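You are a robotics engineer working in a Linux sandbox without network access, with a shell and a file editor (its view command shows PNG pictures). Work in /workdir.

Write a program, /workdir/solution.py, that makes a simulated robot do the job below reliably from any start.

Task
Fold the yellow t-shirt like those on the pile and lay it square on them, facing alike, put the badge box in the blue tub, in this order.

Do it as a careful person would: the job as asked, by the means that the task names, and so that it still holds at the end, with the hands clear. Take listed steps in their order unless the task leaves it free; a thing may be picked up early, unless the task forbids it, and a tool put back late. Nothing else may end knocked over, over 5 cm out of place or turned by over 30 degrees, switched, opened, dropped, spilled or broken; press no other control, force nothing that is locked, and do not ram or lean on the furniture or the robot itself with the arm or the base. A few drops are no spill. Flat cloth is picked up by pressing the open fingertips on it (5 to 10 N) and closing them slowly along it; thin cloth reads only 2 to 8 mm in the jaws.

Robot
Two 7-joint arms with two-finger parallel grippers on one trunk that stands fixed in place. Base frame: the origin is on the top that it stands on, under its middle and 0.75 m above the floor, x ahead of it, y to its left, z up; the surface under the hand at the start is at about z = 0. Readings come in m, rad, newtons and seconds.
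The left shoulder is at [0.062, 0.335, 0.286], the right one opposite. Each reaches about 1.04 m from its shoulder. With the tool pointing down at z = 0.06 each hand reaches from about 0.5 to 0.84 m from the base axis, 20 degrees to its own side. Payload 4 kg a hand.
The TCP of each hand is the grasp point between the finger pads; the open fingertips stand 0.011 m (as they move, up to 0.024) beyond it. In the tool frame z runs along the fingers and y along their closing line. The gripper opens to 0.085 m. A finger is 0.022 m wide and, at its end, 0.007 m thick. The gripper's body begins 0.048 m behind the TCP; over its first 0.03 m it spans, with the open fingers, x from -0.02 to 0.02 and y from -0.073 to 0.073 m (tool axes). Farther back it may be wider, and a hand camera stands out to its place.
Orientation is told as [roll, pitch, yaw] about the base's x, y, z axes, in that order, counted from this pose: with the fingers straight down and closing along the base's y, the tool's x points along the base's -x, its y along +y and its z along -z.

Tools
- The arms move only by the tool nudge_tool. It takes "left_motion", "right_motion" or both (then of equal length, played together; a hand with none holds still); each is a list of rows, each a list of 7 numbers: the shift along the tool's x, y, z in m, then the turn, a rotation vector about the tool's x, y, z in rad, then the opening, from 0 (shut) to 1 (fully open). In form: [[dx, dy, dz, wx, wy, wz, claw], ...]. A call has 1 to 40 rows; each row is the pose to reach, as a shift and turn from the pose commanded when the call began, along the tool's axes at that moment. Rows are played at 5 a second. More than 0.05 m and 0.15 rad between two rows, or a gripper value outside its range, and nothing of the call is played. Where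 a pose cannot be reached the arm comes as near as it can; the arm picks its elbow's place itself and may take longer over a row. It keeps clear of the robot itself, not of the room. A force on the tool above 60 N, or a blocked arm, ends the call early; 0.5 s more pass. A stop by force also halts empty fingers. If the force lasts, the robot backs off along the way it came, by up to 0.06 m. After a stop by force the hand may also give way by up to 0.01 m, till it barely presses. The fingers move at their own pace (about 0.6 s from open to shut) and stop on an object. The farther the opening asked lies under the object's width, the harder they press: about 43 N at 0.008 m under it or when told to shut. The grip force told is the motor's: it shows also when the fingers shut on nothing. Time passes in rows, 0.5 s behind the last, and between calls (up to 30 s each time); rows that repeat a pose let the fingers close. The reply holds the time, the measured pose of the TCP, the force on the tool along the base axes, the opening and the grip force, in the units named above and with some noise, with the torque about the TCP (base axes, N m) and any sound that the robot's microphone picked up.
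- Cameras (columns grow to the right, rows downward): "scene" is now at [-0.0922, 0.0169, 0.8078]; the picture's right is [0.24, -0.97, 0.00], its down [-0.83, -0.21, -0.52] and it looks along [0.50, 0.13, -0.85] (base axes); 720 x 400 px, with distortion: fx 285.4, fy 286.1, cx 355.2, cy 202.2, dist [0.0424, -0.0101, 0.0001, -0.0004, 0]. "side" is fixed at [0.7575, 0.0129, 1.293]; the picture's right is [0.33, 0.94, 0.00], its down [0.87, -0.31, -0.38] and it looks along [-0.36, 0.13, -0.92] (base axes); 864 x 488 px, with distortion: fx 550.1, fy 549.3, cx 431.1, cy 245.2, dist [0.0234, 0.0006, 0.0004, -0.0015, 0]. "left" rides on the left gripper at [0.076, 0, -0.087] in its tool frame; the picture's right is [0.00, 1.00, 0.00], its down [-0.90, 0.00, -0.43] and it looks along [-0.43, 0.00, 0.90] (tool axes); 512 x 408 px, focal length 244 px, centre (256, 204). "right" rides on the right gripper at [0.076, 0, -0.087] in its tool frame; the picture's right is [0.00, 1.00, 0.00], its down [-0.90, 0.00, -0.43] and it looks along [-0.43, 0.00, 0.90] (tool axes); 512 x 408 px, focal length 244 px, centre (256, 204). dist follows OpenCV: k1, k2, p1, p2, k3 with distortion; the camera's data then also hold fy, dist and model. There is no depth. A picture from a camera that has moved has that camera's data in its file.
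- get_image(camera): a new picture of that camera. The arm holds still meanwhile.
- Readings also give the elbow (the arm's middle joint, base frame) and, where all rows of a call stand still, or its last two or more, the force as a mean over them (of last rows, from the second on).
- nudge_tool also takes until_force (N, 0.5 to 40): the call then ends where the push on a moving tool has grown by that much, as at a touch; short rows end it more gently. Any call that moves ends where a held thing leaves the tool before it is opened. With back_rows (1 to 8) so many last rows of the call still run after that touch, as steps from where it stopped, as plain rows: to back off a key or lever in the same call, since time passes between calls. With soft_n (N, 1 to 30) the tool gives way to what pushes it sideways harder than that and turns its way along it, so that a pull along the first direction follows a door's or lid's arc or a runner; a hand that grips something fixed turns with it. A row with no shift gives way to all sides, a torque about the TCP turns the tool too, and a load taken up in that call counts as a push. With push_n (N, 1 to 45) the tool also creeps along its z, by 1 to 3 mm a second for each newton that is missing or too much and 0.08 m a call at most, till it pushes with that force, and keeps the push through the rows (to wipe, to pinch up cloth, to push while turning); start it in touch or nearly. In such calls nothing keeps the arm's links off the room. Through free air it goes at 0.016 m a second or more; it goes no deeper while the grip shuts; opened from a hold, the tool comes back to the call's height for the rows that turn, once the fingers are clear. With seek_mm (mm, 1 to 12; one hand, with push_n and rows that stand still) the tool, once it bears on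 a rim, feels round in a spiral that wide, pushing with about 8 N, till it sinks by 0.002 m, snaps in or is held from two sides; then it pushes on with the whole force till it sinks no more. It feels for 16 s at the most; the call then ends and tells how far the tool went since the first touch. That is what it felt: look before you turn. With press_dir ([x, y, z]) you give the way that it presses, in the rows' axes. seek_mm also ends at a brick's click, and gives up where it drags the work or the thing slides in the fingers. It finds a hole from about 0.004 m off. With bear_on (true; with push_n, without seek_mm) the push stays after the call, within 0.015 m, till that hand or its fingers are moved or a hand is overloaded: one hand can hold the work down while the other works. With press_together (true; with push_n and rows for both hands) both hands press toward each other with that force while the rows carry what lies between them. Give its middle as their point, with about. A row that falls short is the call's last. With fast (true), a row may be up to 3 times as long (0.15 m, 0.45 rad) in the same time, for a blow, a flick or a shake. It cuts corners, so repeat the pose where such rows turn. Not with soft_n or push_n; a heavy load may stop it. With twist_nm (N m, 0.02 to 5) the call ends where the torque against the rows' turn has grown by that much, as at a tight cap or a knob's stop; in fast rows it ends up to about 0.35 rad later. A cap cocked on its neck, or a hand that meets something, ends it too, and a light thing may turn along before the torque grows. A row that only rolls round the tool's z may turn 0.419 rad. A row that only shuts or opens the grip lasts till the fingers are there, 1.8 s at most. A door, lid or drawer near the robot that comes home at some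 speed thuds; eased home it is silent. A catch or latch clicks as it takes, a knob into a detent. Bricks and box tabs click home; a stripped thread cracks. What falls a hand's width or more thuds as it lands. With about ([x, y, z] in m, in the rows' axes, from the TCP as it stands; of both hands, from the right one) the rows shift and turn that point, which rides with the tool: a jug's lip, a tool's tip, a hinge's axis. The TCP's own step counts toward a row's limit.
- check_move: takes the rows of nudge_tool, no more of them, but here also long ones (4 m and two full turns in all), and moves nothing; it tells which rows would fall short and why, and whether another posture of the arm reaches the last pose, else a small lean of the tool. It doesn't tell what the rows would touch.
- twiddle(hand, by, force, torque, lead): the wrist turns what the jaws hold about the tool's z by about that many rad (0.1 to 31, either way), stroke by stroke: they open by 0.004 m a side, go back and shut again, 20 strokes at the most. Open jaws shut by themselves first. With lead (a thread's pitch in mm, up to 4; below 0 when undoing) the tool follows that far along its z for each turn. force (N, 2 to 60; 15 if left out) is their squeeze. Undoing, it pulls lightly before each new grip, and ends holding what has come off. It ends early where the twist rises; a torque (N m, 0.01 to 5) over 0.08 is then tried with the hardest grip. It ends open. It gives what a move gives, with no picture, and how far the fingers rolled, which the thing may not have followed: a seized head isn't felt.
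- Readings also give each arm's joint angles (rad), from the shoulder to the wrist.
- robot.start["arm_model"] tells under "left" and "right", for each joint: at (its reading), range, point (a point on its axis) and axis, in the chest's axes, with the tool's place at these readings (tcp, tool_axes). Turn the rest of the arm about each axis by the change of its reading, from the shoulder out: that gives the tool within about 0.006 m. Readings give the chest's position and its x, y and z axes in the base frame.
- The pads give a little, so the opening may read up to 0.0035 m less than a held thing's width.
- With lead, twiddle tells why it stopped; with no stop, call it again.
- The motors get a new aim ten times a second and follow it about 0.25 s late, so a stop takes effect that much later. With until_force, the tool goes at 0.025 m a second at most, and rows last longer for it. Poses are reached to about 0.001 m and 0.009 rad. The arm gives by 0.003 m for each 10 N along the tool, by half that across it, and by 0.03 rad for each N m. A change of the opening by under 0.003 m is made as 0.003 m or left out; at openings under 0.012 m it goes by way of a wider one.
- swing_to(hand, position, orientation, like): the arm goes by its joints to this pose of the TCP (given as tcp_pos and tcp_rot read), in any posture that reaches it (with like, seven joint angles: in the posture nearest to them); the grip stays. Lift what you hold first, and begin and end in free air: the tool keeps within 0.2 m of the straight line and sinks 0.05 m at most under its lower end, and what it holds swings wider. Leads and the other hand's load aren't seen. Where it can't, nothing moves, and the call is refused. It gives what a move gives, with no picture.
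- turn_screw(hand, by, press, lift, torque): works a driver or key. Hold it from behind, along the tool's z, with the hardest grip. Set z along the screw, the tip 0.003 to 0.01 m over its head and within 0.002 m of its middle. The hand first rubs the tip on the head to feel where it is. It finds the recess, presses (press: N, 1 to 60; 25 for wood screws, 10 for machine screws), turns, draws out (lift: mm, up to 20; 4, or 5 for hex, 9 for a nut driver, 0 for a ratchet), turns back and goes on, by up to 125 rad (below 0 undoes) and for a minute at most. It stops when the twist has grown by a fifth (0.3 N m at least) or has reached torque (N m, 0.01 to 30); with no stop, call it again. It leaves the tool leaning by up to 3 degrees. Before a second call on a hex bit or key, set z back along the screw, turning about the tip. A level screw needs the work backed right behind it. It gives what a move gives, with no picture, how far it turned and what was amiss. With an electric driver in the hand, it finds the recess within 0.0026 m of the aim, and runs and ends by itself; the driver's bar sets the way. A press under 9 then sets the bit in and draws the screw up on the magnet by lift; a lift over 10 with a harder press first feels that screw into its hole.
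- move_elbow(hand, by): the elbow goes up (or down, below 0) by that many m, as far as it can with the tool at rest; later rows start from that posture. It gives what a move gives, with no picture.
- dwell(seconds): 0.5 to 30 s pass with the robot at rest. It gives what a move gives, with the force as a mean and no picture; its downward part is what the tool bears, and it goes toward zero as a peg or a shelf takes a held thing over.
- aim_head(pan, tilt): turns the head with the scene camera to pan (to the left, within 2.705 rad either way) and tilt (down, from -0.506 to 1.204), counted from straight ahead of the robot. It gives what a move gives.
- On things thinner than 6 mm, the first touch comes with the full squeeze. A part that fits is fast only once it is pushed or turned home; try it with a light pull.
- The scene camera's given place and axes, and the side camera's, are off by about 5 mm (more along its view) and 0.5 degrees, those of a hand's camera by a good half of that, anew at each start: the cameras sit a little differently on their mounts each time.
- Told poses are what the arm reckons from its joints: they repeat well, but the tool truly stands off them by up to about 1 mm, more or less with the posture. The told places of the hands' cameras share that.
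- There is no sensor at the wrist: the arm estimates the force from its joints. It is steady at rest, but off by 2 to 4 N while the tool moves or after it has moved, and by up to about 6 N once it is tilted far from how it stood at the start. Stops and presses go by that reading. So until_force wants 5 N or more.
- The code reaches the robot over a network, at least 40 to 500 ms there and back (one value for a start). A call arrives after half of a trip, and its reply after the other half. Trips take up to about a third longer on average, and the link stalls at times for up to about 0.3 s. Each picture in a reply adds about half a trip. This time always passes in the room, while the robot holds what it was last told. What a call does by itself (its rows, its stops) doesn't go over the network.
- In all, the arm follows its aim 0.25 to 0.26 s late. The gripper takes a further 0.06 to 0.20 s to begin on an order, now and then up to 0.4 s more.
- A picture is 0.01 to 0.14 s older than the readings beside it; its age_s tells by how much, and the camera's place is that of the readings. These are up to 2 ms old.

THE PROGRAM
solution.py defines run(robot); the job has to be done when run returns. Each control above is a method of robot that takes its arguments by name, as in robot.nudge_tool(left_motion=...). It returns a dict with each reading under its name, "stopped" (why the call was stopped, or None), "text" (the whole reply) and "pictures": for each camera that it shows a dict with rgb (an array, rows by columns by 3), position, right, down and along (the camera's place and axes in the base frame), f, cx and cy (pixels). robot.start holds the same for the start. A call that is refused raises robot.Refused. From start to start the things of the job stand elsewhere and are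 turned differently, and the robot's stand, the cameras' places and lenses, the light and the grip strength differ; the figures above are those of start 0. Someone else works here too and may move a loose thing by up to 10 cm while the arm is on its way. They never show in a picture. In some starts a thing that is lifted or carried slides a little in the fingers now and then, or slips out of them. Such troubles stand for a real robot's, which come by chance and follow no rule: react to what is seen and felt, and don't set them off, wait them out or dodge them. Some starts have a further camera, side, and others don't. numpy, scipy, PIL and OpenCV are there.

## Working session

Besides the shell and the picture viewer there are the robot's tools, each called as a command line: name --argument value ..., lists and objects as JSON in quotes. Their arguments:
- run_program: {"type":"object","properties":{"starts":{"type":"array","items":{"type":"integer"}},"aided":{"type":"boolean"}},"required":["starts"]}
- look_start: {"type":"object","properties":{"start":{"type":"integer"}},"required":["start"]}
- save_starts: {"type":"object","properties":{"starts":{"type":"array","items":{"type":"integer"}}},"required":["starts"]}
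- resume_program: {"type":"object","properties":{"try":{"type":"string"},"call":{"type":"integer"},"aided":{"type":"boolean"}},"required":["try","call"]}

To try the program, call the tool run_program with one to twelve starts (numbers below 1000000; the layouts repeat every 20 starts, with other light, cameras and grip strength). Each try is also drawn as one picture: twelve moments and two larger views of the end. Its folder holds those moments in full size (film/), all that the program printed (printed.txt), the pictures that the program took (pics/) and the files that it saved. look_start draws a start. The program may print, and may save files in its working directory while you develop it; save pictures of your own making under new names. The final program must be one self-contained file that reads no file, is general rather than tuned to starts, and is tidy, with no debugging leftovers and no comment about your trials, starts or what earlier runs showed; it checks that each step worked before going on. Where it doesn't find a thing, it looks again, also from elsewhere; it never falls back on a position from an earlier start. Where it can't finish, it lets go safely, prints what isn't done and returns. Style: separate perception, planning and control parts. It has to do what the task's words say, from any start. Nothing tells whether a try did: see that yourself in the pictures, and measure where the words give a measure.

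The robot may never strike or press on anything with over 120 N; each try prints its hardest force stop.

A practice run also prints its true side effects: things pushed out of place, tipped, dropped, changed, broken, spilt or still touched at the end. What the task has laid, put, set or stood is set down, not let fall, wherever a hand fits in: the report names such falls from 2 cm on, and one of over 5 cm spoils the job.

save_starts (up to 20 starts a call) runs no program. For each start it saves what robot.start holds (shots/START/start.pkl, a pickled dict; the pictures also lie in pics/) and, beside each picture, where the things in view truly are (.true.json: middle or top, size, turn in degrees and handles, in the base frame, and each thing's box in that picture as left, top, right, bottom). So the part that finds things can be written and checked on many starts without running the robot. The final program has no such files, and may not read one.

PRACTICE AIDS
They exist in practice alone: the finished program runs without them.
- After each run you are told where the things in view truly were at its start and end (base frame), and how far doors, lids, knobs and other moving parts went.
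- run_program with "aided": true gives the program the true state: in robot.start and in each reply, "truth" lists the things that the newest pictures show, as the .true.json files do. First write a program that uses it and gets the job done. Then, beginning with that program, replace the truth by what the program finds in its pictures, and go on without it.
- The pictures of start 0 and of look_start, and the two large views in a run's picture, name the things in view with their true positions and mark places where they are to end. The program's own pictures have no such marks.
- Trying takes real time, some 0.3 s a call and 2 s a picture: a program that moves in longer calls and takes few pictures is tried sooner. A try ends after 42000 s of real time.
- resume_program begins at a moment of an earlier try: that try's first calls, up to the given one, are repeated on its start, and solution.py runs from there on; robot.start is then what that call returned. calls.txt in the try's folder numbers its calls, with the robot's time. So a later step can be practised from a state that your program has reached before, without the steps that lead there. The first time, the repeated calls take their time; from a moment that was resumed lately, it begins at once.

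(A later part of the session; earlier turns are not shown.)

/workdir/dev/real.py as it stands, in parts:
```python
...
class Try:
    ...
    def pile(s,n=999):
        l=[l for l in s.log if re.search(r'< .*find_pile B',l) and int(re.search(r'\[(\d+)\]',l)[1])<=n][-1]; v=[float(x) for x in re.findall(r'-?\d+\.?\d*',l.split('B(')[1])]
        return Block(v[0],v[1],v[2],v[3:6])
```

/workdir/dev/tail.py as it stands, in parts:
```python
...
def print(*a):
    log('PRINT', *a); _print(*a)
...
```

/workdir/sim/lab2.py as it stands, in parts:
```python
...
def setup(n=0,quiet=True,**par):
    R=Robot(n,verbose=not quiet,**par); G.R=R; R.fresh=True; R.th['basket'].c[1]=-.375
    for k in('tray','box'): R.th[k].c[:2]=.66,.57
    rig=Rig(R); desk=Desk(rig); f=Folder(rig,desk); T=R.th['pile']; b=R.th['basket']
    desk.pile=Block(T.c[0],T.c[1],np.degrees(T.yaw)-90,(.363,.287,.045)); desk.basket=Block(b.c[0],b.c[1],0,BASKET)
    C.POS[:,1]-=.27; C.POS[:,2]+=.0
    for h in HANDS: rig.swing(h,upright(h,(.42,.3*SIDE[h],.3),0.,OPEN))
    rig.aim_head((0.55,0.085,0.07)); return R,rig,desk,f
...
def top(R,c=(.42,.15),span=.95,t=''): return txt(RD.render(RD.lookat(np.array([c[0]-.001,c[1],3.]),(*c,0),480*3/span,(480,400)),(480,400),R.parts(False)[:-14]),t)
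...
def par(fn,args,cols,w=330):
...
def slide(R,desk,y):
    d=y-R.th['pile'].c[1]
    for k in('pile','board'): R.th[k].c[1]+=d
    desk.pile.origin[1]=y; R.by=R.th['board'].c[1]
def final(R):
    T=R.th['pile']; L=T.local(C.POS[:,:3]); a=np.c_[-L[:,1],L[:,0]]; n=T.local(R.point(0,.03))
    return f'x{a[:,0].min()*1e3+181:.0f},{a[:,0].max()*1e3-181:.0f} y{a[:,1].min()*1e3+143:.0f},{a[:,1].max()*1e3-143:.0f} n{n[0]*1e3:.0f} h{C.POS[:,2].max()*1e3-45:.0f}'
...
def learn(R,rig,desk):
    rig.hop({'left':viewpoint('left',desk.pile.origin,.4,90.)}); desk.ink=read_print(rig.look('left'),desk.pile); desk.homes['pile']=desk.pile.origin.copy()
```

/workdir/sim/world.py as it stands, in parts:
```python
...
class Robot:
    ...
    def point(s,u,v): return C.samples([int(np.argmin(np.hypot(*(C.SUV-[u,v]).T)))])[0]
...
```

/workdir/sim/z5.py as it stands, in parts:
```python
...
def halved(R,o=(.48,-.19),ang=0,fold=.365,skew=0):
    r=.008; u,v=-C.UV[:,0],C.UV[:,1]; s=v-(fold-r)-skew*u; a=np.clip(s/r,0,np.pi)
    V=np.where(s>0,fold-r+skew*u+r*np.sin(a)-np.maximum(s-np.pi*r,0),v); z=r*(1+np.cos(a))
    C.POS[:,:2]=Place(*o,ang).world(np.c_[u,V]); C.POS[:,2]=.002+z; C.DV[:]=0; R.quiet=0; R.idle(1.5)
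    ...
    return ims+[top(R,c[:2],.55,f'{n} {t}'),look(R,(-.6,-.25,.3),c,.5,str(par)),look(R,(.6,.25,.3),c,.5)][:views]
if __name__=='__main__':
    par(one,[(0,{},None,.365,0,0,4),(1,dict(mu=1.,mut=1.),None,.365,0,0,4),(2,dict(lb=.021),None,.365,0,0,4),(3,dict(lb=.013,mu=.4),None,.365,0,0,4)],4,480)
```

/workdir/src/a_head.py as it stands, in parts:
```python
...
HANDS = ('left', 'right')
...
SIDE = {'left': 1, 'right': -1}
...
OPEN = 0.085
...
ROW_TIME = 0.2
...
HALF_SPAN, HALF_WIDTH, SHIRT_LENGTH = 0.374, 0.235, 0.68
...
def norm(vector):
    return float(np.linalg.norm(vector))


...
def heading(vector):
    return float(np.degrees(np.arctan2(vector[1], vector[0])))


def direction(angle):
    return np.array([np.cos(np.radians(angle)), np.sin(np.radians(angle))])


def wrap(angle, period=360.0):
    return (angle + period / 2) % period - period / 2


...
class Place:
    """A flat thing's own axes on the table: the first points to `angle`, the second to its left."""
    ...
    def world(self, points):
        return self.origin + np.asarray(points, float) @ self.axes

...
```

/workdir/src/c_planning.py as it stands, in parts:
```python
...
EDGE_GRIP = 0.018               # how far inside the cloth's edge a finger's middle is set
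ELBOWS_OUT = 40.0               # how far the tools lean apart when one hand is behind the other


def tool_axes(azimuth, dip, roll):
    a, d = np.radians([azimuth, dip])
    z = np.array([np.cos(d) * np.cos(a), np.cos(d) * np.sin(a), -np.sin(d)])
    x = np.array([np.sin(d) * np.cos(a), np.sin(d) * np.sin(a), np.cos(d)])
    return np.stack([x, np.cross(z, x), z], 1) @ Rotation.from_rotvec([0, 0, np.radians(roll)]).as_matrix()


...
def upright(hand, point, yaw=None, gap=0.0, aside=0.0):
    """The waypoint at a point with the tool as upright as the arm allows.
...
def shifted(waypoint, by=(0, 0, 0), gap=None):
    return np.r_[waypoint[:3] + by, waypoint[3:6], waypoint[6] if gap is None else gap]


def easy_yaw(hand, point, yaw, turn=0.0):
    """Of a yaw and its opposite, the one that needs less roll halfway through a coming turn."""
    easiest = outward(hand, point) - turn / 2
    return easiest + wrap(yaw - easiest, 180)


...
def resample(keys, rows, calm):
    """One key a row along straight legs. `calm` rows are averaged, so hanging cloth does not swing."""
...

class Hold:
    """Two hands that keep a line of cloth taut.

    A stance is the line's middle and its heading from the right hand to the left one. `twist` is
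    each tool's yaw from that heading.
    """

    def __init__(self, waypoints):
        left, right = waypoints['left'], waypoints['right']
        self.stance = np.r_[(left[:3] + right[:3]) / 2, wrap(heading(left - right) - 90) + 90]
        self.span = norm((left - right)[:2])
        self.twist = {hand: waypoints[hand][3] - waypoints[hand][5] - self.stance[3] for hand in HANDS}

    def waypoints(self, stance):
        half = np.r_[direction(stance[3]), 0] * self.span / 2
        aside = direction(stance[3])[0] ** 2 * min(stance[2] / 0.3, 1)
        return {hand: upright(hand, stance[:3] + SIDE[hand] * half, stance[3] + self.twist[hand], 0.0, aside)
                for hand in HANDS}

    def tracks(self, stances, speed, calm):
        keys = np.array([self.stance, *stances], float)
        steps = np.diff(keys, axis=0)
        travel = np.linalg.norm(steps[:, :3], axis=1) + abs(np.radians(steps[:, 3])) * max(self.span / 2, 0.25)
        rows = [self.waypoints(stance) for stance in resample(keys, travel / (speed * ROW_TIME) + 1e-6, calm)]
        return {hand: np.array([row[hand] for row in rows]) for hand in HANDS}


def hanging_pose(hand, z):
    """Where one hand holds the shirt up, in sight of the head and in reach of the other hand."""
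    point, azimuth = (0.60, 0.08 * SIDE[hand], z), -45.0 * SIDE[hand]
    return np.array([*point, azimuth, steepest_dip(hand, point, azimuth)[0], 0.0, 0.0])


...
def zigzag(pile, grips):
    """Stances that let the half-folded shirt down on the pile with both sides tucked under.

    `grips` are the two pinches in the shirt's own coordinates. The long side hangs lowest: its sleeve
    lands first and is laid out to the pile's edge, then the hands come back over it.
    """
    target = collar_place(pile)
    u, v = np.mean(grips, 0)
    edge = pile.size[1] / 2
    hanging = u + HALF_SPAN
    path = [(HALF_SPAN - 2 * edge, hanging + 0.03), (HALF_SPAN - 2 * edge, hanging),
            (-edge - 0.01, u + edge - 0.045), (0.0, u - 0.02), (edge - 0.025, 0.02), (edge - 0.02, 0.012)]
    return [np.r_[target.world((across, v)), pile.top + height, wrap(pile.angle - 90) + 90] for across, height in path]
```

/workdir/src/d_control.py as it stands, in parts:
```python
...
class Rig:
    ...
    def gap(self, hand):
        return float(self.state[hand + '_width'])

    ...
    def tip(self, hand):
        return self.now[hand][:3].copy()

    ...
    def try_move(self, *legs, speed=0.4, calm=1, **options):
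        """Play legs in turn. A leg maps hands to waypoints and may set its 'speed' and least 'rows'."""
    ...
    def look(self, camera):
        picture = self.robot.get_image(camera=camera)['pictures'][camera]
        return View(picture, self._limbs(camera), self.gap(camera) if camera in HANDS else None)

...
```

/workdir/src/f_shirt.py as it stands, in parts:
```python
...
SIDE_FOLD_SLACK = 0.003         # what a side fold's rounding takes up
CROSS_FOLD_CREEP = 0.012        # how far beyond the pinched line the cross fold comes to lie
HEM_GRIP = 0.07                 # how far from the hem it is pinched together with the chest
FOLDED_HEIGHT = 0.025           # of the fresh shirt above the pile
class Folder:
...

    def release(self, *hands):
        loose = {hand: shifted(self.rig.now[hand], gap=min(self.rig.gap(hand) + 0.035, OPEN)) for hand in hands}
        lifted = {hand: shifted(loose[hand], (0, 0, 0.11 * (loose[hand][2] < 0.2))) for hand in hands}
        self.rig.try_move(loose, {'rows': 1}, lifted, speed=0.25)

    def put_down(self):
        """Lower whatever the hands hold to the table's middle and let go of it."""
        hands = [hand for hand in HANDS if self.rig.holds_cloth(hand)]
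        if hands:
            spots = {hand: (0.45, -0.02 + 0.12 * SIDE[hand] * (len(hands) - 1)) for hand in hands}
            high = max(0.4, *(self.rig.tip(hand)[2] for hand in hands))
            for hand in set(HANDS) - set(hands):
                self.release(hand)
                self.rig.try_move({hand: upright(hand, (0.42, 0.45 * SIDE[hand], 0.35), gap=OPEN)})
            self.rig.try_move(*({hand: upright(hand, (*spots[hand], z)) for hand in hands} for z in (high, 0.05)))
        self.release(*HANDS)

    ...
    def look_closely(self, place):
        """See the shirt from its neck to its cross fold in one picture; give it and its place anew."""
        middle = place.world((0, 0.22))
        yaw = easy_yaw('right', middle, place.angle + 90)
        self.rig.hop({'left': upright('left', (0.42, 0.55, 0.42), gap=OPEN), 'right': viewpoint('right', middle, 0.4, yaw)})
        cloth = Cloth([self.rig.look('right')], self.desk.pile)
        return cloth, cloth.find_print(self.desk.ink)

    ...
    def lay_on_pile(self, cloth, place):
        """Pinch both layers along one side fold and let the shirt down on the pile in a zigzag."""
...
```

View /workdir/sim/v.png

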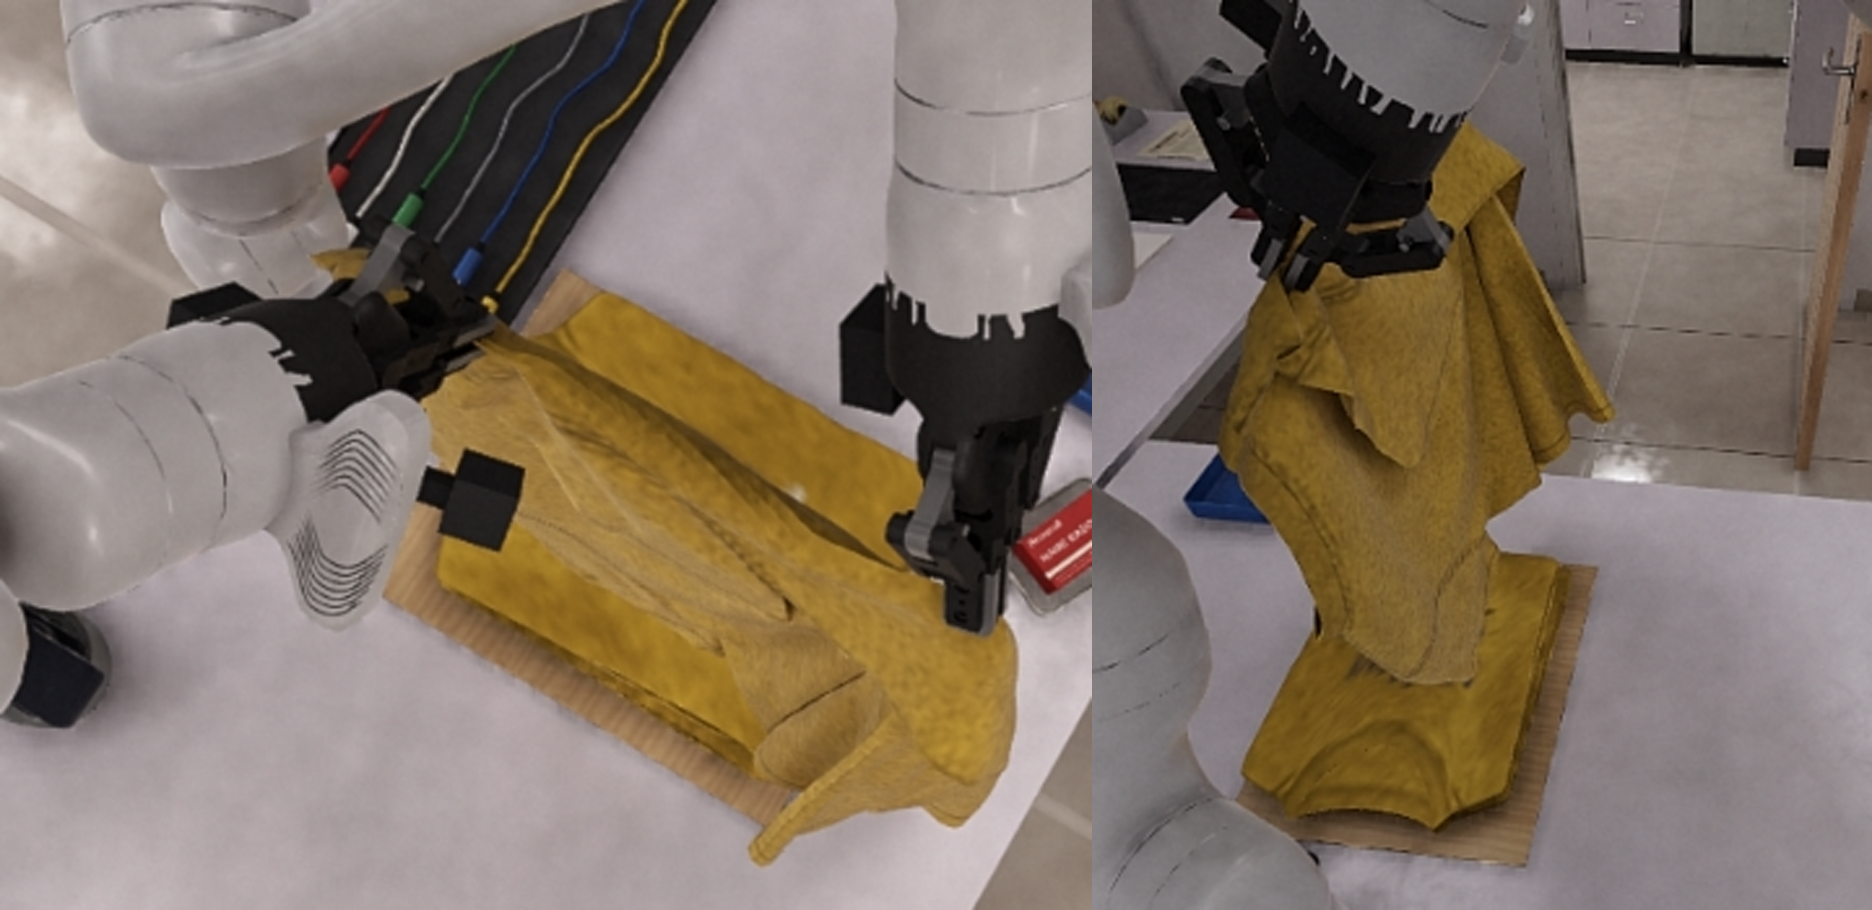

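View /workdir/runs/008_start4/film.png

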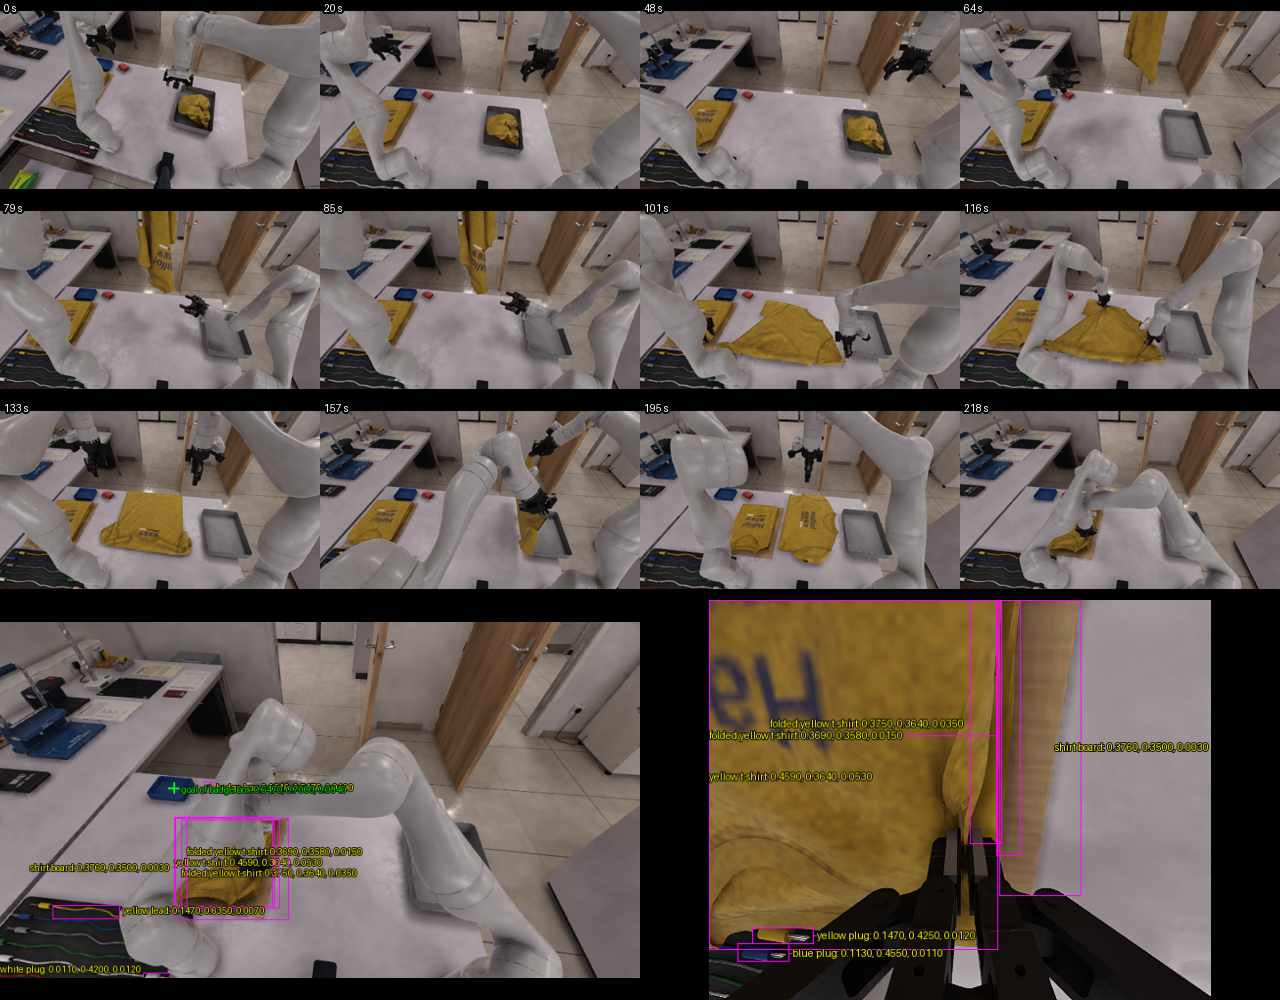

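```bash
cd /workdir/sim; cat > z6.py <<'EOF'
from z5 import *
def one(n,par):
    R,rig,desk,f=setup(n,**{**dict(lb=.017,comp=.03),**par}); learn(R,rig,desk); halved(R,fold=.395); slide(R,desk,.36)
    G.HEM_GRIP=-.02; ims=[]; c=(*desk.pile.origin,.06); car=rig.carry
    def carry(h,*s,**k):
        car(h,*s,**k); t=rig.tip('right')
        print(n,par,'neck',R.point(0,.03)[:3]-t,'tips',R.point(.37,.172)[:3]-t,R.point(-.37,.172)[:3]-t,'hem',R.point(.225,.675)[:3]-t,R.point(-.225,.675)[:3]-t)
        if s[-1][2]>.3: ims.append(look(R,(-.55,-.28,.45),(c[0],.28,.38),.8,str(par)))
    rig.carry=carry
    cloth,pl=f.look_closely(Place(.48,-.19,0)); f.lay_on_pile(cloth,pl)
    return ims+[top(R,c[:2],.6,final(R))]
print('real hanging neck',np.array([0.214, 0.287, 0.454])-[0.297,0.276,0.584],'tips',np.array([[0.328, 0.284, 0.097], [0.343, 0.271, 0.394],[0.575, 0.21, 0.269], [0.623, 0.306, 0.09]])-[0.297,0.276,0.584])
print('real laid neck',np.array([0.209, 0.363, 0.047])-[0.296,0.242,0.05],'tips',np.array([[0.33, 0.278, 0.046], [0.338, 0.424, 0.051],[0.59, 0.381, 0.017], [0.606, 0.339, 0.002]])-[0.296,0.242,0.05])
par(one,[(0,dict(lb=lb,comp=c)) for lb in(.014,.02) for c in(.03,.2,1.)],4,400)
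EOF
time python z6.py 2>&1 | cut -c1-260
```

```text
real hanging neck [-0.083  0.011 -0.13 ] tips [[ 0.031  0.008 -0.487]
 [ 0.046 -0.005 -0.19 ]
 [ 0.278 -0.066 -0.315]
 [ 0.326  0.03  -0.494]]
real laid neck [-0.087  0.121 -0.003] tips [[ 0.034  0.036 -0.004]
 [ 0.042  0.182  0.001]
 [ 0.294  0.139 -0.033]
 [ 0.31   0.097 -0.048]]
0 {'lb': 0.014, 'comp': 0.03} neck [-0.029  0.021 -0.128] tips [ 0.082  0.015 -0.493] [ 0.097 -0.02  -0.187] hem [ 0.259  0.036 -0.436] [ 0.344  0.013 -0.223]
0 {'lb': 0.014, 'comp': 0.03} neck [-0.057  0.121 -0.006] tips [ 0.099  0.051 -0.011] [ 0.09   0.166 -0.008] hem [ 0.267  0.122 -0.013] [ 0.317  0.197 -0.028]
0 {'lb': 0.014, 'comp': 1.0} neck [-0.05   0.039 -0.103] tips [ 0.095  0.042 -0.471] [ 0.131 -0.074 -0.145] hem [ 0.328  0.015 -0.41 ] [ 0.358 -0.144 -0.125]
0 {'lb': 0.014, 'comp': 1.0} neck [-0.011  0.155  0.011] tips [ 0.102  0.164 -0.011] [ 0.107  0.068 -0.011] hem [ 0.338  0.18  -0.054] [ 0.377  0.09  -0.054]
0 {'lb': 0.02, 'comp': 0.2} neck [-0.057  0.016 -0.111] tips [ 0.079  0.038 -0.483] [ 0.107 -0.018 -0.183] hem [ 0.257  0.013 -0.431] [ 0.347  0.026 -0.203]
0 {'lb': 0.02, 'comp': 0.2} neck [-0.061  0.16  -0.007] tips [ 0.06   0.093 -0.011] [ 0.086  0.156 -0.008] hem [ 0.291  0.118 -0.042] [ 0.302  0.205 -0.041]
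real hanging neck [-0.083  0.011 -0.13 ] tips [[ 0.031  0.008 -0.487]
 [ 0.046 -0.005 -0.19 ]
 [ 0.278 -0.066 -0.315]
 [ 0.326  0.03  -0.494]]
real laid neck [-0.087  0.121 -0.003] tips [[ 0.034  0.036 -0.004]
 [ 0.042  0.182  0.001]
 [ 0.294  0.139 -0.033]
 [ 0.31   0.097 -0.048]]
0 {'lb': 0.014, 'comp': 0.2} neck [-0.055  0.026 -0.105] tips [ 0.072  0.048 -0.48 ] [ 0.113 -0.037 -0.179] hem [ 0.269  0.043 -0.43 ] [ 0.293 -0.056 -0.207]
0 {'lb': 0.014, 'comp': 0.2} neck [-0.058  0.155 -0.008] tips [ 0.084  0.081 -0.011] [ 0.077  0.143 -0.008] hem [ 0.309  0.152 -0.053] [ 0.267  0.178 -0.01 ]
0 {'lb': 0.02, 'comp': 0.03} neck [-0.042 -0.036 -0.125] tips [ 0.081  0.026 -0.493] [ 0.096 -0.02  -0.137] hem [ 0.267  0.008 -0.437] [ 0.334 -0.017 -0.223]
0 {'lb': 0.02, 'comp': 0.03} neck [-0.048  0.171 -0.009] tips [ 0.081  0.08  -0.011] [ 0.082  0.125 -0.01 ] hem [ 0.266  0.104 -0.013] [ 0.278  0.234 -0.019]
0 {'lb': 0.02, 'comp': 1.0} neck [-0.055  0.04  -0.108] tips [ 0.075  0.052 -0.481] [ 0.128 -0.056 -0.166] hem [ 0.213  0.031 -0.417] [ 0.354 -0.01  -0.144]
0 {'lb': 0.02, 'comp': 1.0} neck [-0.027  0.127  0.015] tips [ 0.08   0.139 -0.01 ] [ 0.129  0.062 -0.011] hem [ 0.221  0.157 -0.01 ] [ 0.353  0.111 -0.049]
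real hanging neck [-0.083  0.011 -0.13 ] tips [[ 0.031  0.008 -0.487]
 [ 0.046 -0.005 -0.19 ]
 [ 0.278 -0.066 -0.315]
 [ 0.326  0.03  -0.494]]
real laid neck [-0.087  0.121 -0.003] tips [[ 0.034  0.036 -0.004]
 [ 0.042  0.182  0.001]
 [ 0.294  0.139 -0.033]
 [ 0.31   0.097 -0.048]]
real	0m38.676s
user	0m53.469s
sys	0m0.291s
```

View /workdir/sim/v.png

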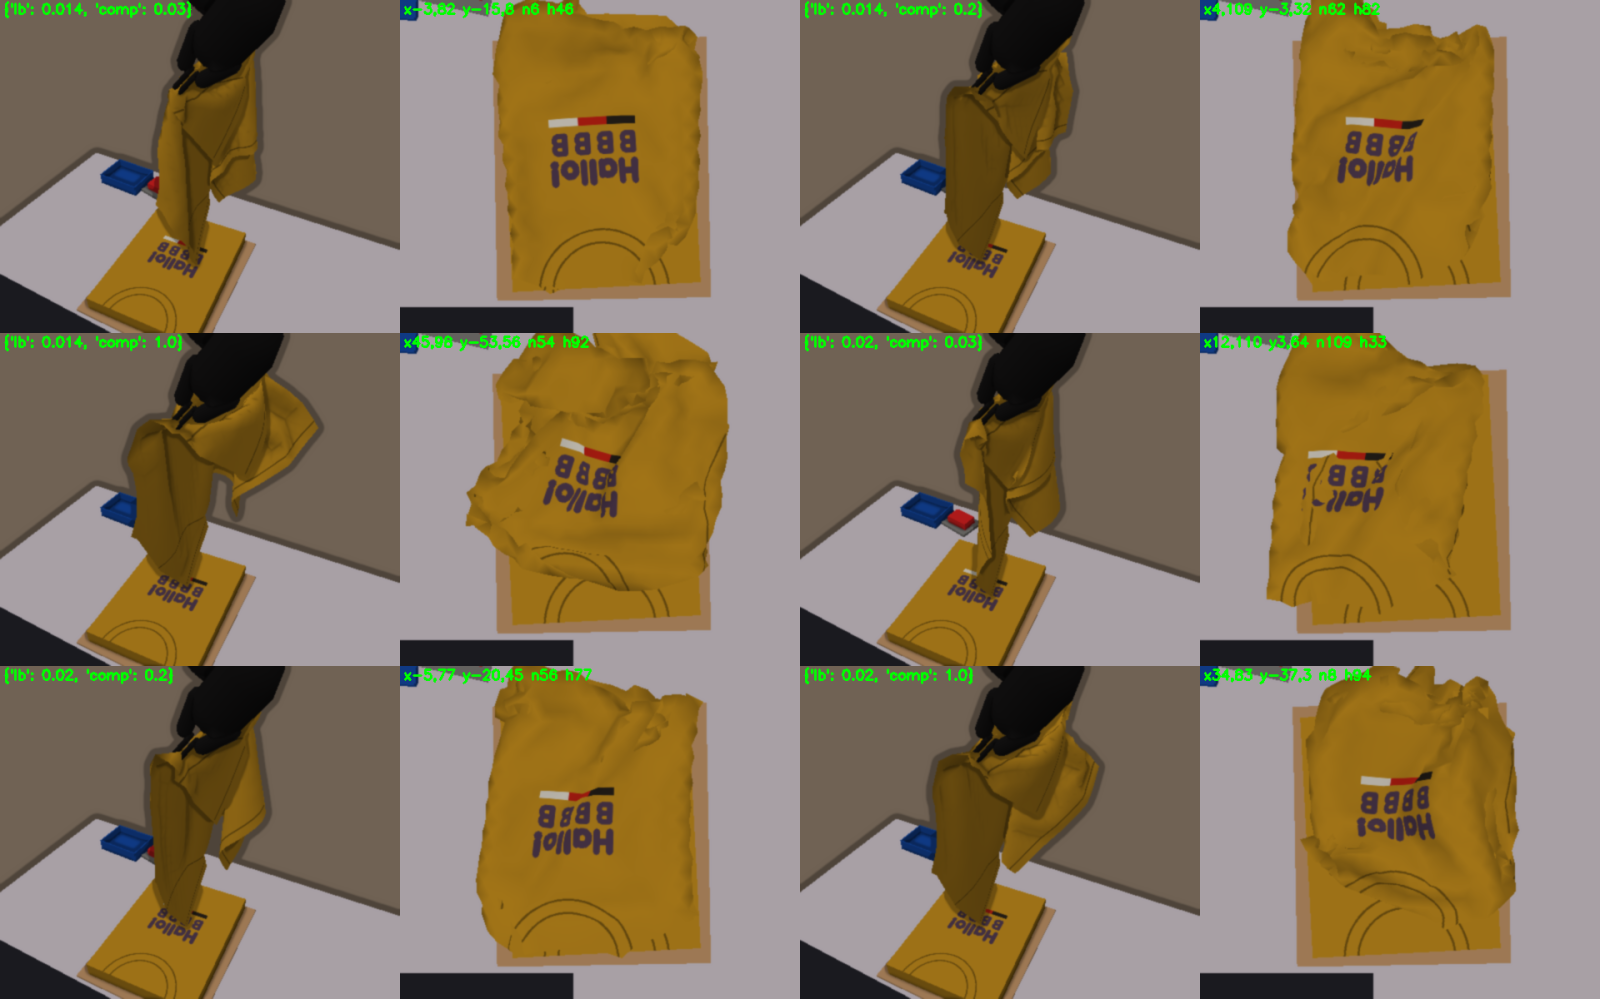

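```bash
cd /workdir; cp -r src old/v9; python - <<'EOF'
s=open('src/c_planning.py').read()
s=s.replace("ELBOWS_OUT = 40.0               # how far the tools lean apart when one hand is behind the other\n",
"ELBOWS_OUT = 40.0               # how far the tools lean apart when one hand is behind the other\nTRAILING = 35.0                 # how far they lean over while they tuck a flap under\n")
s=s.replace('''def easy_yaw(''','''def leaning(waypoint, azimuth, lean, share):
    """The waypoint with its fingers turned some share of the way to a lean toward an azimuth."""
    if not share:
        return waypoint
    level = (1 - share) * tool_axes(*waypoint[3:6])[:2, 2] + share * np.sin(np.radians(lean)) * direction(azimuth)
    return np.r_[waypoint[:3], heading(level), np.degrees(np.arccos(norm(level))),
                 waypoint[5] + heading(level) - waypoint[3], waypoint[6]]


def easy_yaw(''')
old=s[s.index('class Hold:'):s.index('def hanging_pose')]
new='''class Hold:
    """Two hands that keep a line of cloth taut.

    A stance is the line's middle and its heading from the right hand to the left one. A fifth number,
    up to 1, makes the fingers point to the left of that line. `twist` is each tool's yaw from the heading.
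    """

    def __init__(self, waypoints):
        left, right = waypoints['left'], waypoints['right']
        self.stance = np.r_[(left[:3] + right[:3]) / 2, wrap(heading(left - right) - 90) + 90]
        self.span = norm((left - right)[:2])
        self.twist = {hand: waypoints[hand][3] - waypoints[hand][5] - self.stance[3] for hand in HANDS}

    def waypoints(self, stance):
        *middle, line, trail = np.r_[stance, 0][:5]
        half = np.r_[direction(line), 0] * self.span / 2
        aside = direction(line)[0] ** 2 * min(middle[2] / 0.3, 1)
        return {hand: leaning(upright(hand, middle + SIDE[hand] * half, line + self.twist[hand], 0.0, aside),
                              line + 90, TRAILING, trail) for hand in HANDS}

    def tracks(self, stances, speed, calm):
        keys = np.array([np.r_[stance, 0][:5] for stance in (self.stance, *stances)])
        steps = np.diff(keys, axis=0)
        travel = np.linalg.norm(steps[:, :3], axis=1) + abs(np.radians(steps[:, 3])) * max(self.span / 2, 0.25)
        rows = [self.waypoints(stance) for stance in resample(keys, travel / (speed * ROW_TIME) + 1e-6, calm)]
        return {hand: np.array([row[hand] for row in rows]) for hand in HANDS}


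'''
s=s.replace(old,new)
old=s[s.index("    path = [(HALF_SPAN - 2 * edge, hanging + 0.03)"):]
new='''    path = [(HALF_SPAN - 2 * edge, hanging + 0.03, 0), (HALF_SPAN - 2 * edge, hanging, 0), (-edge - 0.01, u + edge - 0.045, 0),
            (0.0, u - 0.02, 1), (edge - 0.03, 0.03, 1), (edge - 0.02, 0.022, 1)]
    return [np.r_[target.world((across, v)), pile.top + height, wrap(pile.angle - 90) + 90, trail]
            for across, height, trail in path]

'''
s=s.replace(old,new); open('src/c_planning.py','w').write(s)
s=open('src/f_shirt.py').read()
s=s.replace("CROSS_FOLD_CREEP = 0.012","CROSS_FOLD_CREEP = 0.015").replace("HEM_GRIP = 0.07 ","HEM_GRIP = 0.06 ")
old=s[s.index("    def release(self, *hands):"):s.index("    def put_down(self):")]
new='''    def release(self, *hands):
        """Open the fingers; near the table, draw them out along their length."""
        loose = {hand: shifted(self.rig.now[hand], gap=min(self.rig.gap(hand) + 0.035, OPEN)) for hand in hands}
        lifted = {hand: shifted(there, -0.11 * (there[2] < 0.2) * tool_axes(*there[3:6])[:, 2]) for hand, there in loose.items()}
        self.rig.try_move(loose, {'rows': 1}, lifted, speed=0.25)

'''
s=s.replace(old,new); open('src/f_shirt.py','w').write(s)
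EOF
cat sim/cl.py | head -40; cd sim; sed -i 's/^if __name__.*/if __name__=="__main__":/' z5.py; python - <<'EOF'
s=open('/workdir/sim/z5.py').read()
s=s[:s.index('if __name__')]+'''if __name__=="__main__":
    par(one,[(0,dict(lb=.014),None,.365,0,0,4),(1,dict(lb=.014,mu=1.,mut=1.),None,.365,0,0,4),(2,dict(lb=.017,mu=.5),None,.365,0,0,4),(3,dict(lb=.012,mu=.4,comp=.05),None,.365,0,0,4)],4,480)
'''
open('/workdir/sim/z5.py','w').write(s)
EOF
time python z5.py 2>&1 | cut -c1-260
```

```text
import sys; sys.path.insert(0,'/workdir/dev')
from real import *
from kin import Arm
import pickle
st=pickle.load(open('/workdir/shots/0/start.pkl','rb')); ARM={h:Arm(st,h) for h in HANDS}
def segdist(a,b,c,d):
    u,v,m=b-a,d-c,a-c; uu,vv,x,y,z=u@u+1e-9,v@v+1e-9,u@v,u@m,v@m
    s=np.clip((x*z-y*vv)/(uu*vv-x*x+1e-12),0,1); t=np.clip((x*s+z)/vv,0,1); s=np.clip((x*t-y)/uu,0,1)
    return np.linalg.norm(m+u*s-v*t)
def caps(h,q):
    p,R,P,_=ARM[h].fk(np.array(q)); T=lambda *v:p+R@np.array(v,float)
    return {'fing':(T(0,0,.015),T(0,0,-.05),.02),'palm':(T(0,0,-.06),T(0,0,-.15),.042),'cam':(T(.07,-.035,-.105),T(.07,.035,-.105),.02),'tool':(T(0,0,-.16),P[5],.045),'fore':(P[5],P[3],.048),'upper':(P[3],P[1],.05),'base':(P[1],P[1]*[1,1,0],.05)}
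def clear(ql,qr):
    A,B=caps('left',ql),caps('right',qr)
    return sorted((round(segdist(*a[:2],*b[:2])-a[2]-b[2],3),i,j) for i,a in A.items() for j,b in B.items())
if __name__=='__main__':
  for run,l in [('007',0),('007',1),('007',2)]+[('006',k) for k in range(12)]:
    t=Try(run,l)
    for d in t.calls:
        r=d['r']
        if d['name']=='nudge_tool':
            c=clear(r['left_joint angles'],r['right_joint angles'])
            if c[0][0]<.075 or 'meet' in r['text']: print(run,l,d['n'],[(float(a),b,c_) for a,b,c_ in c[:2]],'MEET' if 'meet' in r['text'] else '')
1 {'lb': 0.014, 'mu': 1.0, 'mut': 1.0} x3,-6 y-9,-16 n-5 h43 []
3 {'lb': 0.012, 'mu': 0.4, 'comp': 0.05} x10,-5 y-18,18 n64 h77 []
0 {'lb': 0.014} x-8,-17 y-9,11 n46 h50 []
2 {'lb': 0.017, 'mu': 0.5} x12,10 y-11,2 n55 h43 []
real	0m23.971s
user	0m36.169s
sys	0m0.247s
```

View /workdir/sim/v.png

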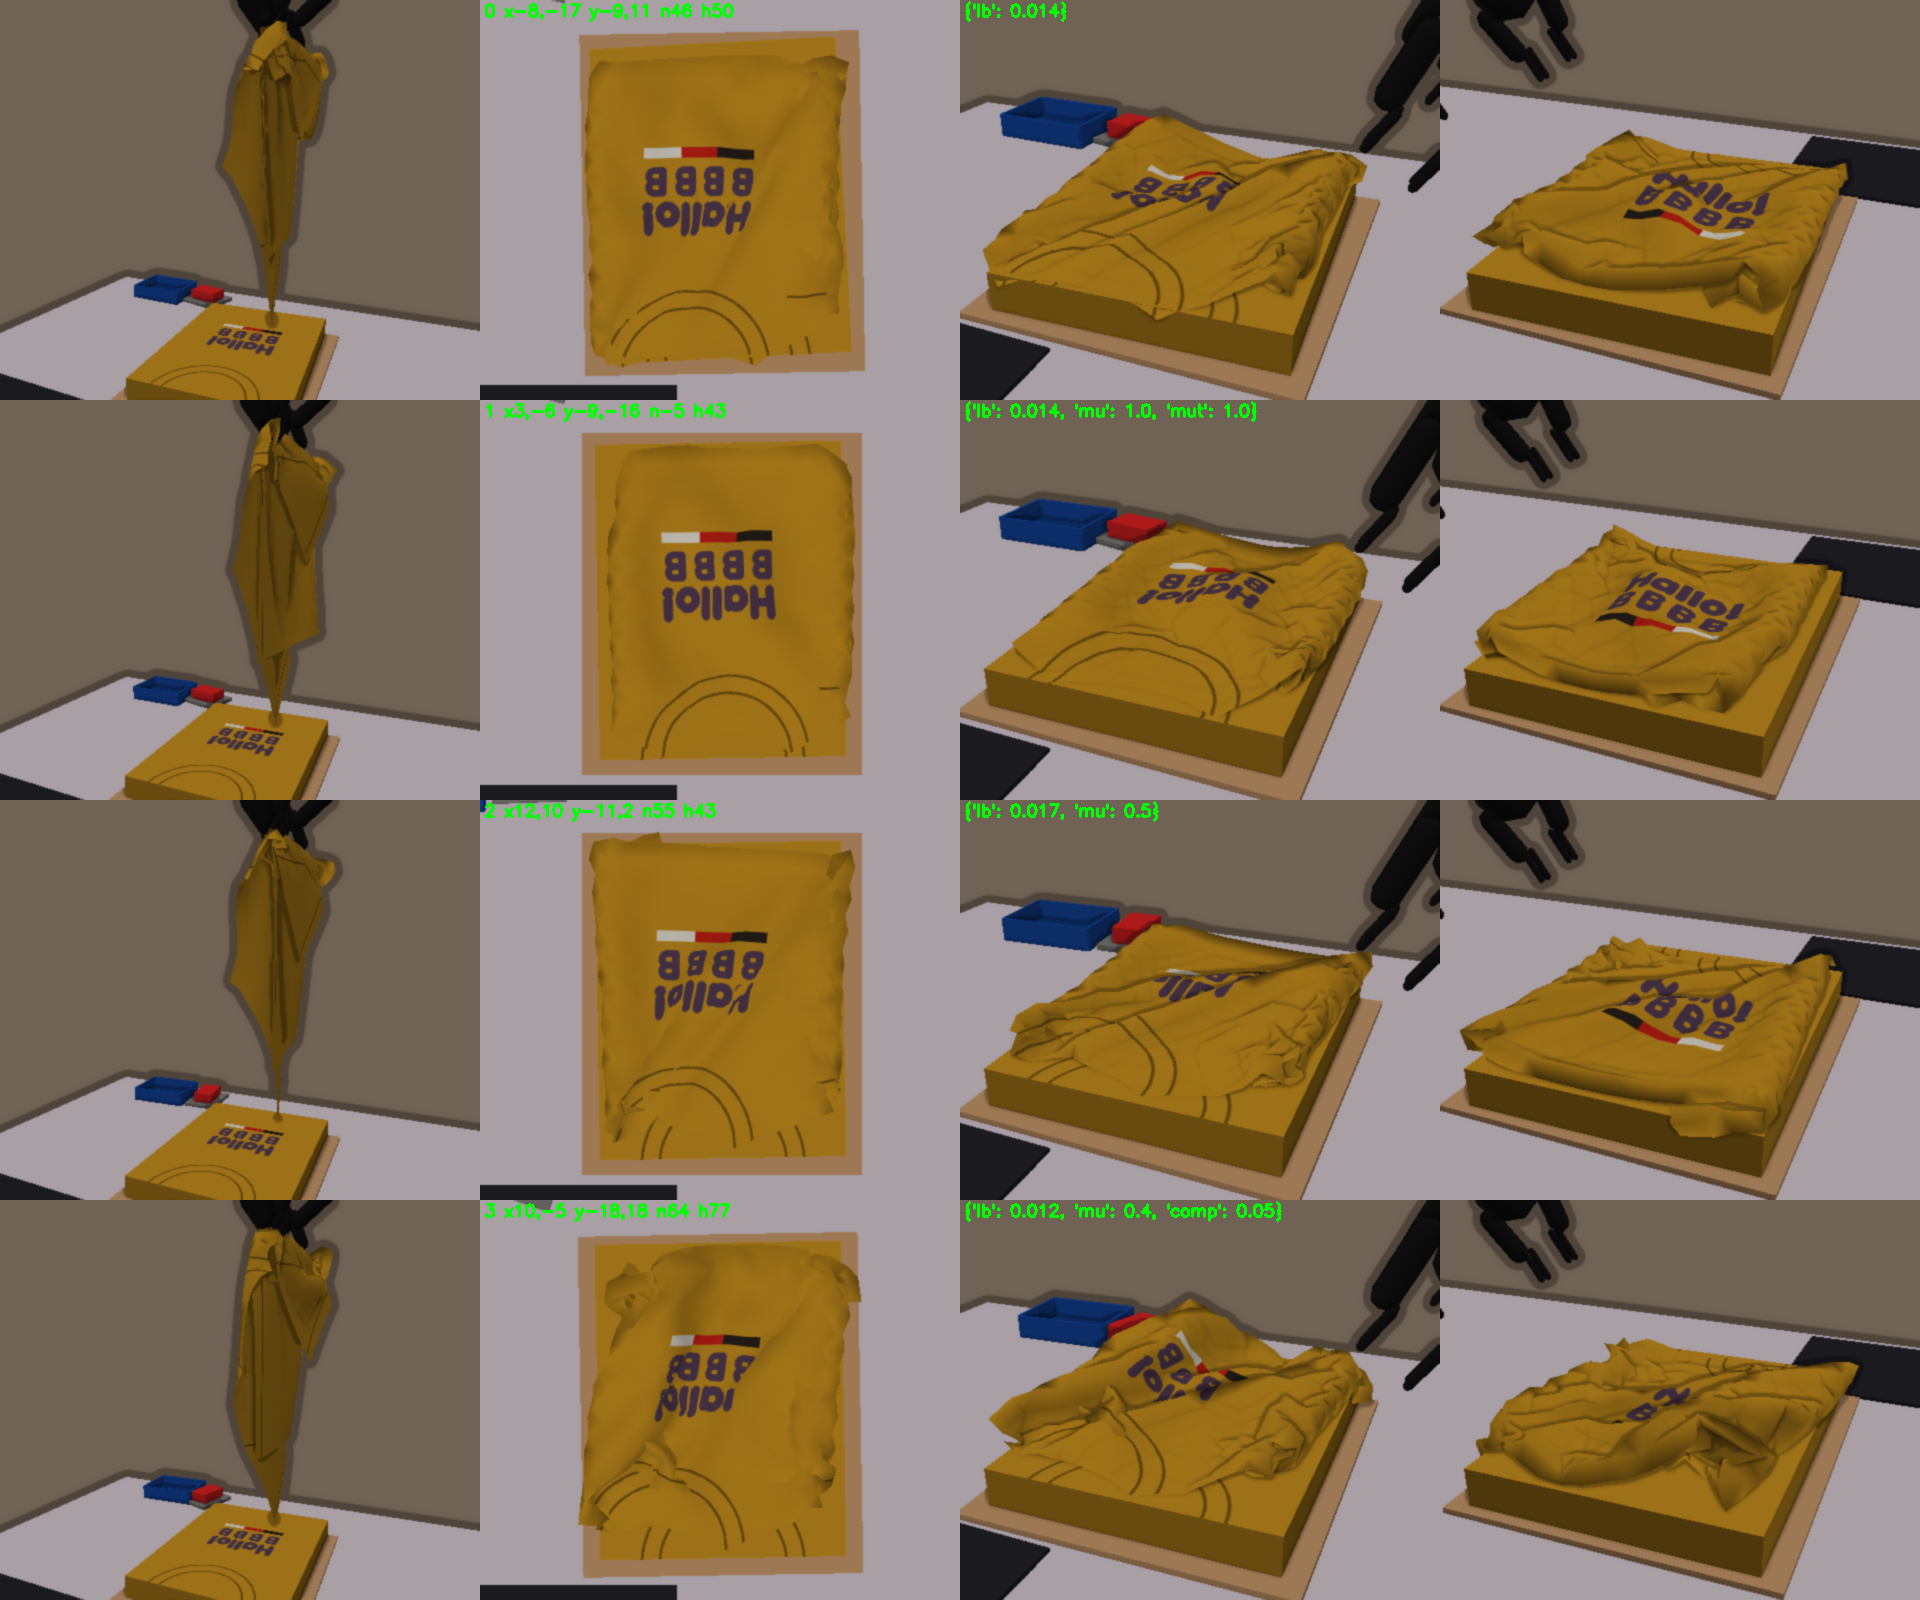

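```bash
cd /workdir; grep -E "nudge_tool|^> |swing" runs/008_start4/log.txt | sed -n '14,200p' | cut -c1-90 | awk '{printf "%s\n",$0}' | grep -vE "find_tip|find_pile|find_basket" | head -90; grep -c get_image runs/008_start4/log.txt; grep get_image runs/008_start4/log.txt | sed 's/.*real=\([0-9]*\).*/\1/' | paste -sd+ | bc
```

```text
   [16] nudge_tool 7 {'fast': True} t=29.0 dt=2.2 real=12 02:59 
   [17] nudge_tool 14 {'until_force': 6} t=31.5 dt=2.5 real=20 02:59 STOP stopped in row 9
   [18] nudge_tool 7 {'fast': True} t=33.6 dt=2.1 real=12 02:59 
> [20] slide_basket
   [21] nudge_tool 2 {'fast': True} t=35.0 dt=1.4 real=4 02:59 
   [23] nudge_tool 8 {'fast': True} t=37.9 dt=2.9 real=13 02:59 
   [24] nudge_tool 16 {'until_force': 8} t=41.7 dt=3.8 real=17 03:00 
   [25] nudge_tool 20 {'fast': True} t=46.3 dt=4.6 real=458 03:07 
   [26] nudge_tool 6 {'fast': True} t=48.1 dt=1.8 real=66 03:09 
> [27] t=48.1 next_step
   [28] nudge_tool 9 {'fast': True} t=51.9 dt=3.8 real=19 03:09 
> [31] lay_doubled
> [31] pick_up
   [32] nudge_tool 8 {'fast': True} t=56.1 dt=4.2 real=17 03:09 
   [34] nudge_tool 6 {'fast': True} t=59.5 dt=3.4 real=250 03:13 
> [34] take_corners
   [35] nudge_tool 20 {'fast': True} t=64.1 dt=4.6 real=601 03:23 
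> [35] take_tip
   [40] nudge_tool 9 {'fast': True} t=69.5 dt=5.4 real=564 03:34 
> [40] hand_over
   [41] nudge_tool 20 {'fast': True} t=74.3 dt=4.8 real=572 03:44 
   [42] nudge_tool 8 {'fast': True} t=78.0 dt=3.7 real=301 03:49 
> [42] take_tip
   [44] nudge_tool 1 {'fast': True} t=79.0 dt=1.0 real=83 03:51 
   [51] nudge_tool 6 {'fast': True} t=83.4 dt=4.4 real=258 03:56 
   [52] nudge_tool 3 {'fast': True} t=85.4 dt=2.0 real=139 03:59 
   [57] nudge_tool 7 {'fast': True} t=89.8 dt=4.4 real=290 04:04 
   [58] nudge_tool 16 {'fast': True} t=94.7 dt=4.9 real=439 04:12 
   [59] nudge_tool 15 {'fast': True} t=98.6 dt=3.9 real=255 04:16 
   [60] nudge_tool 5  t=100.6 dt=2.0 real=74 04:17 
> [61] t=100.6 next_step
   [62] nudge_tool 6 {'fast': True} t=102.9 dt=2.3 real=13 04:18 
> [65] spread
> [65] pinch
   [66] nudge_tool 12 {'fast': True} t=109.0 dt=6.1 real=63 04:19 
   [67] nudge_tool 4 {'push_n': 8.0} t=116.0 dt=7.0 real=332 04:24 
   [70] nudge_tool 22 {'fast': True} t=122.2 dt=6.2 real=228 04:28 
   [73] nudge_tool 16 {'fast': True} t=126.9 dt=4.7 real=154 04:31 
   [74] nudge_tool 5  t=129.1 dt=2.2 real=69 04:32 
> [75] t=129.1 next_step
   [76] nudge_tool 12 {'fast': True} t=133.1 dt=4.0 real=20 04:33 
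> [79] look_closely
   [80] nudge_tool 6 {'fast': True} t=137.7 dt=4.6 real=13 04:33 
> [81] fold_in_half
> [81] pinch
   [82] nudge_tool 15 {'fast': True} t=143.6 dt=5.9 real=40 04:34 
   [83] nudge_tool 4 {'push_n': 8.0} t=150.6 dt=7.0 real=234 04:38 
   [86] nudge_tool 25 {'fast': True} t=156.6 dt=6.0 real=223 04:42 
   [89] nudge_tool 13 {'fast': True} t=160.3 dt=3.7 real=134 04:44 
   [90] nudge_tool 5  t=162.3 dt=2.0 real=76 04:45 
> [91] t=162.3 next_step
   [92] nudge_tool 6 {'fast': True} t=164.8 dt=2.5 real=9 04:46 
   [93] swing_to   t=171.5 dt=6.7 real=26 04:46 
   [94] nudge_tool 6 {'fast': True} t=173.4 dt=1.9 real=13 04:46 
> [97] look_closely
   [98] nudge_tool 12 {'fast': True} t=178.3 dt=4.9 real=16 04:47 
> [99] slide_board
   [100] nudge_tool 4 {'fast': True} t=181.6 dt=3.3 real=16 04:47 
   [102] nudge_tool 6 {'fast': True} t=184.3 dt=2.7 real=11 04:47 
   [103] nudge_tool 16 {'until_force': 8} t=188.1 dt=3.8 real=15 04:47 
   [104] nudge_tool 26 {'fast': True} t=193.9 dt=5.8 real=56 04:48 
   [105] nudge_tool 4 {'fast': True} t=195.5 dt=1.6 real=7 04:48 
> [106] lay_on_pile
> [106] pinch
   [107] nudge_tool 10 {'fast': True} t=198.3 dt=2.8 real=32 04:49 
   [108] nudge_tool 4 {'push_n': 8.0} t=205.1 dt=6.8 real=360 04:55 
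   [111] nudge_tool 31  t=212.3 dt=7.2 real=347 05:01 
   [114] nudge_tool 20  t=217.8 dt=5.5 real=218 05:05 
57bash: bc: command not found
```

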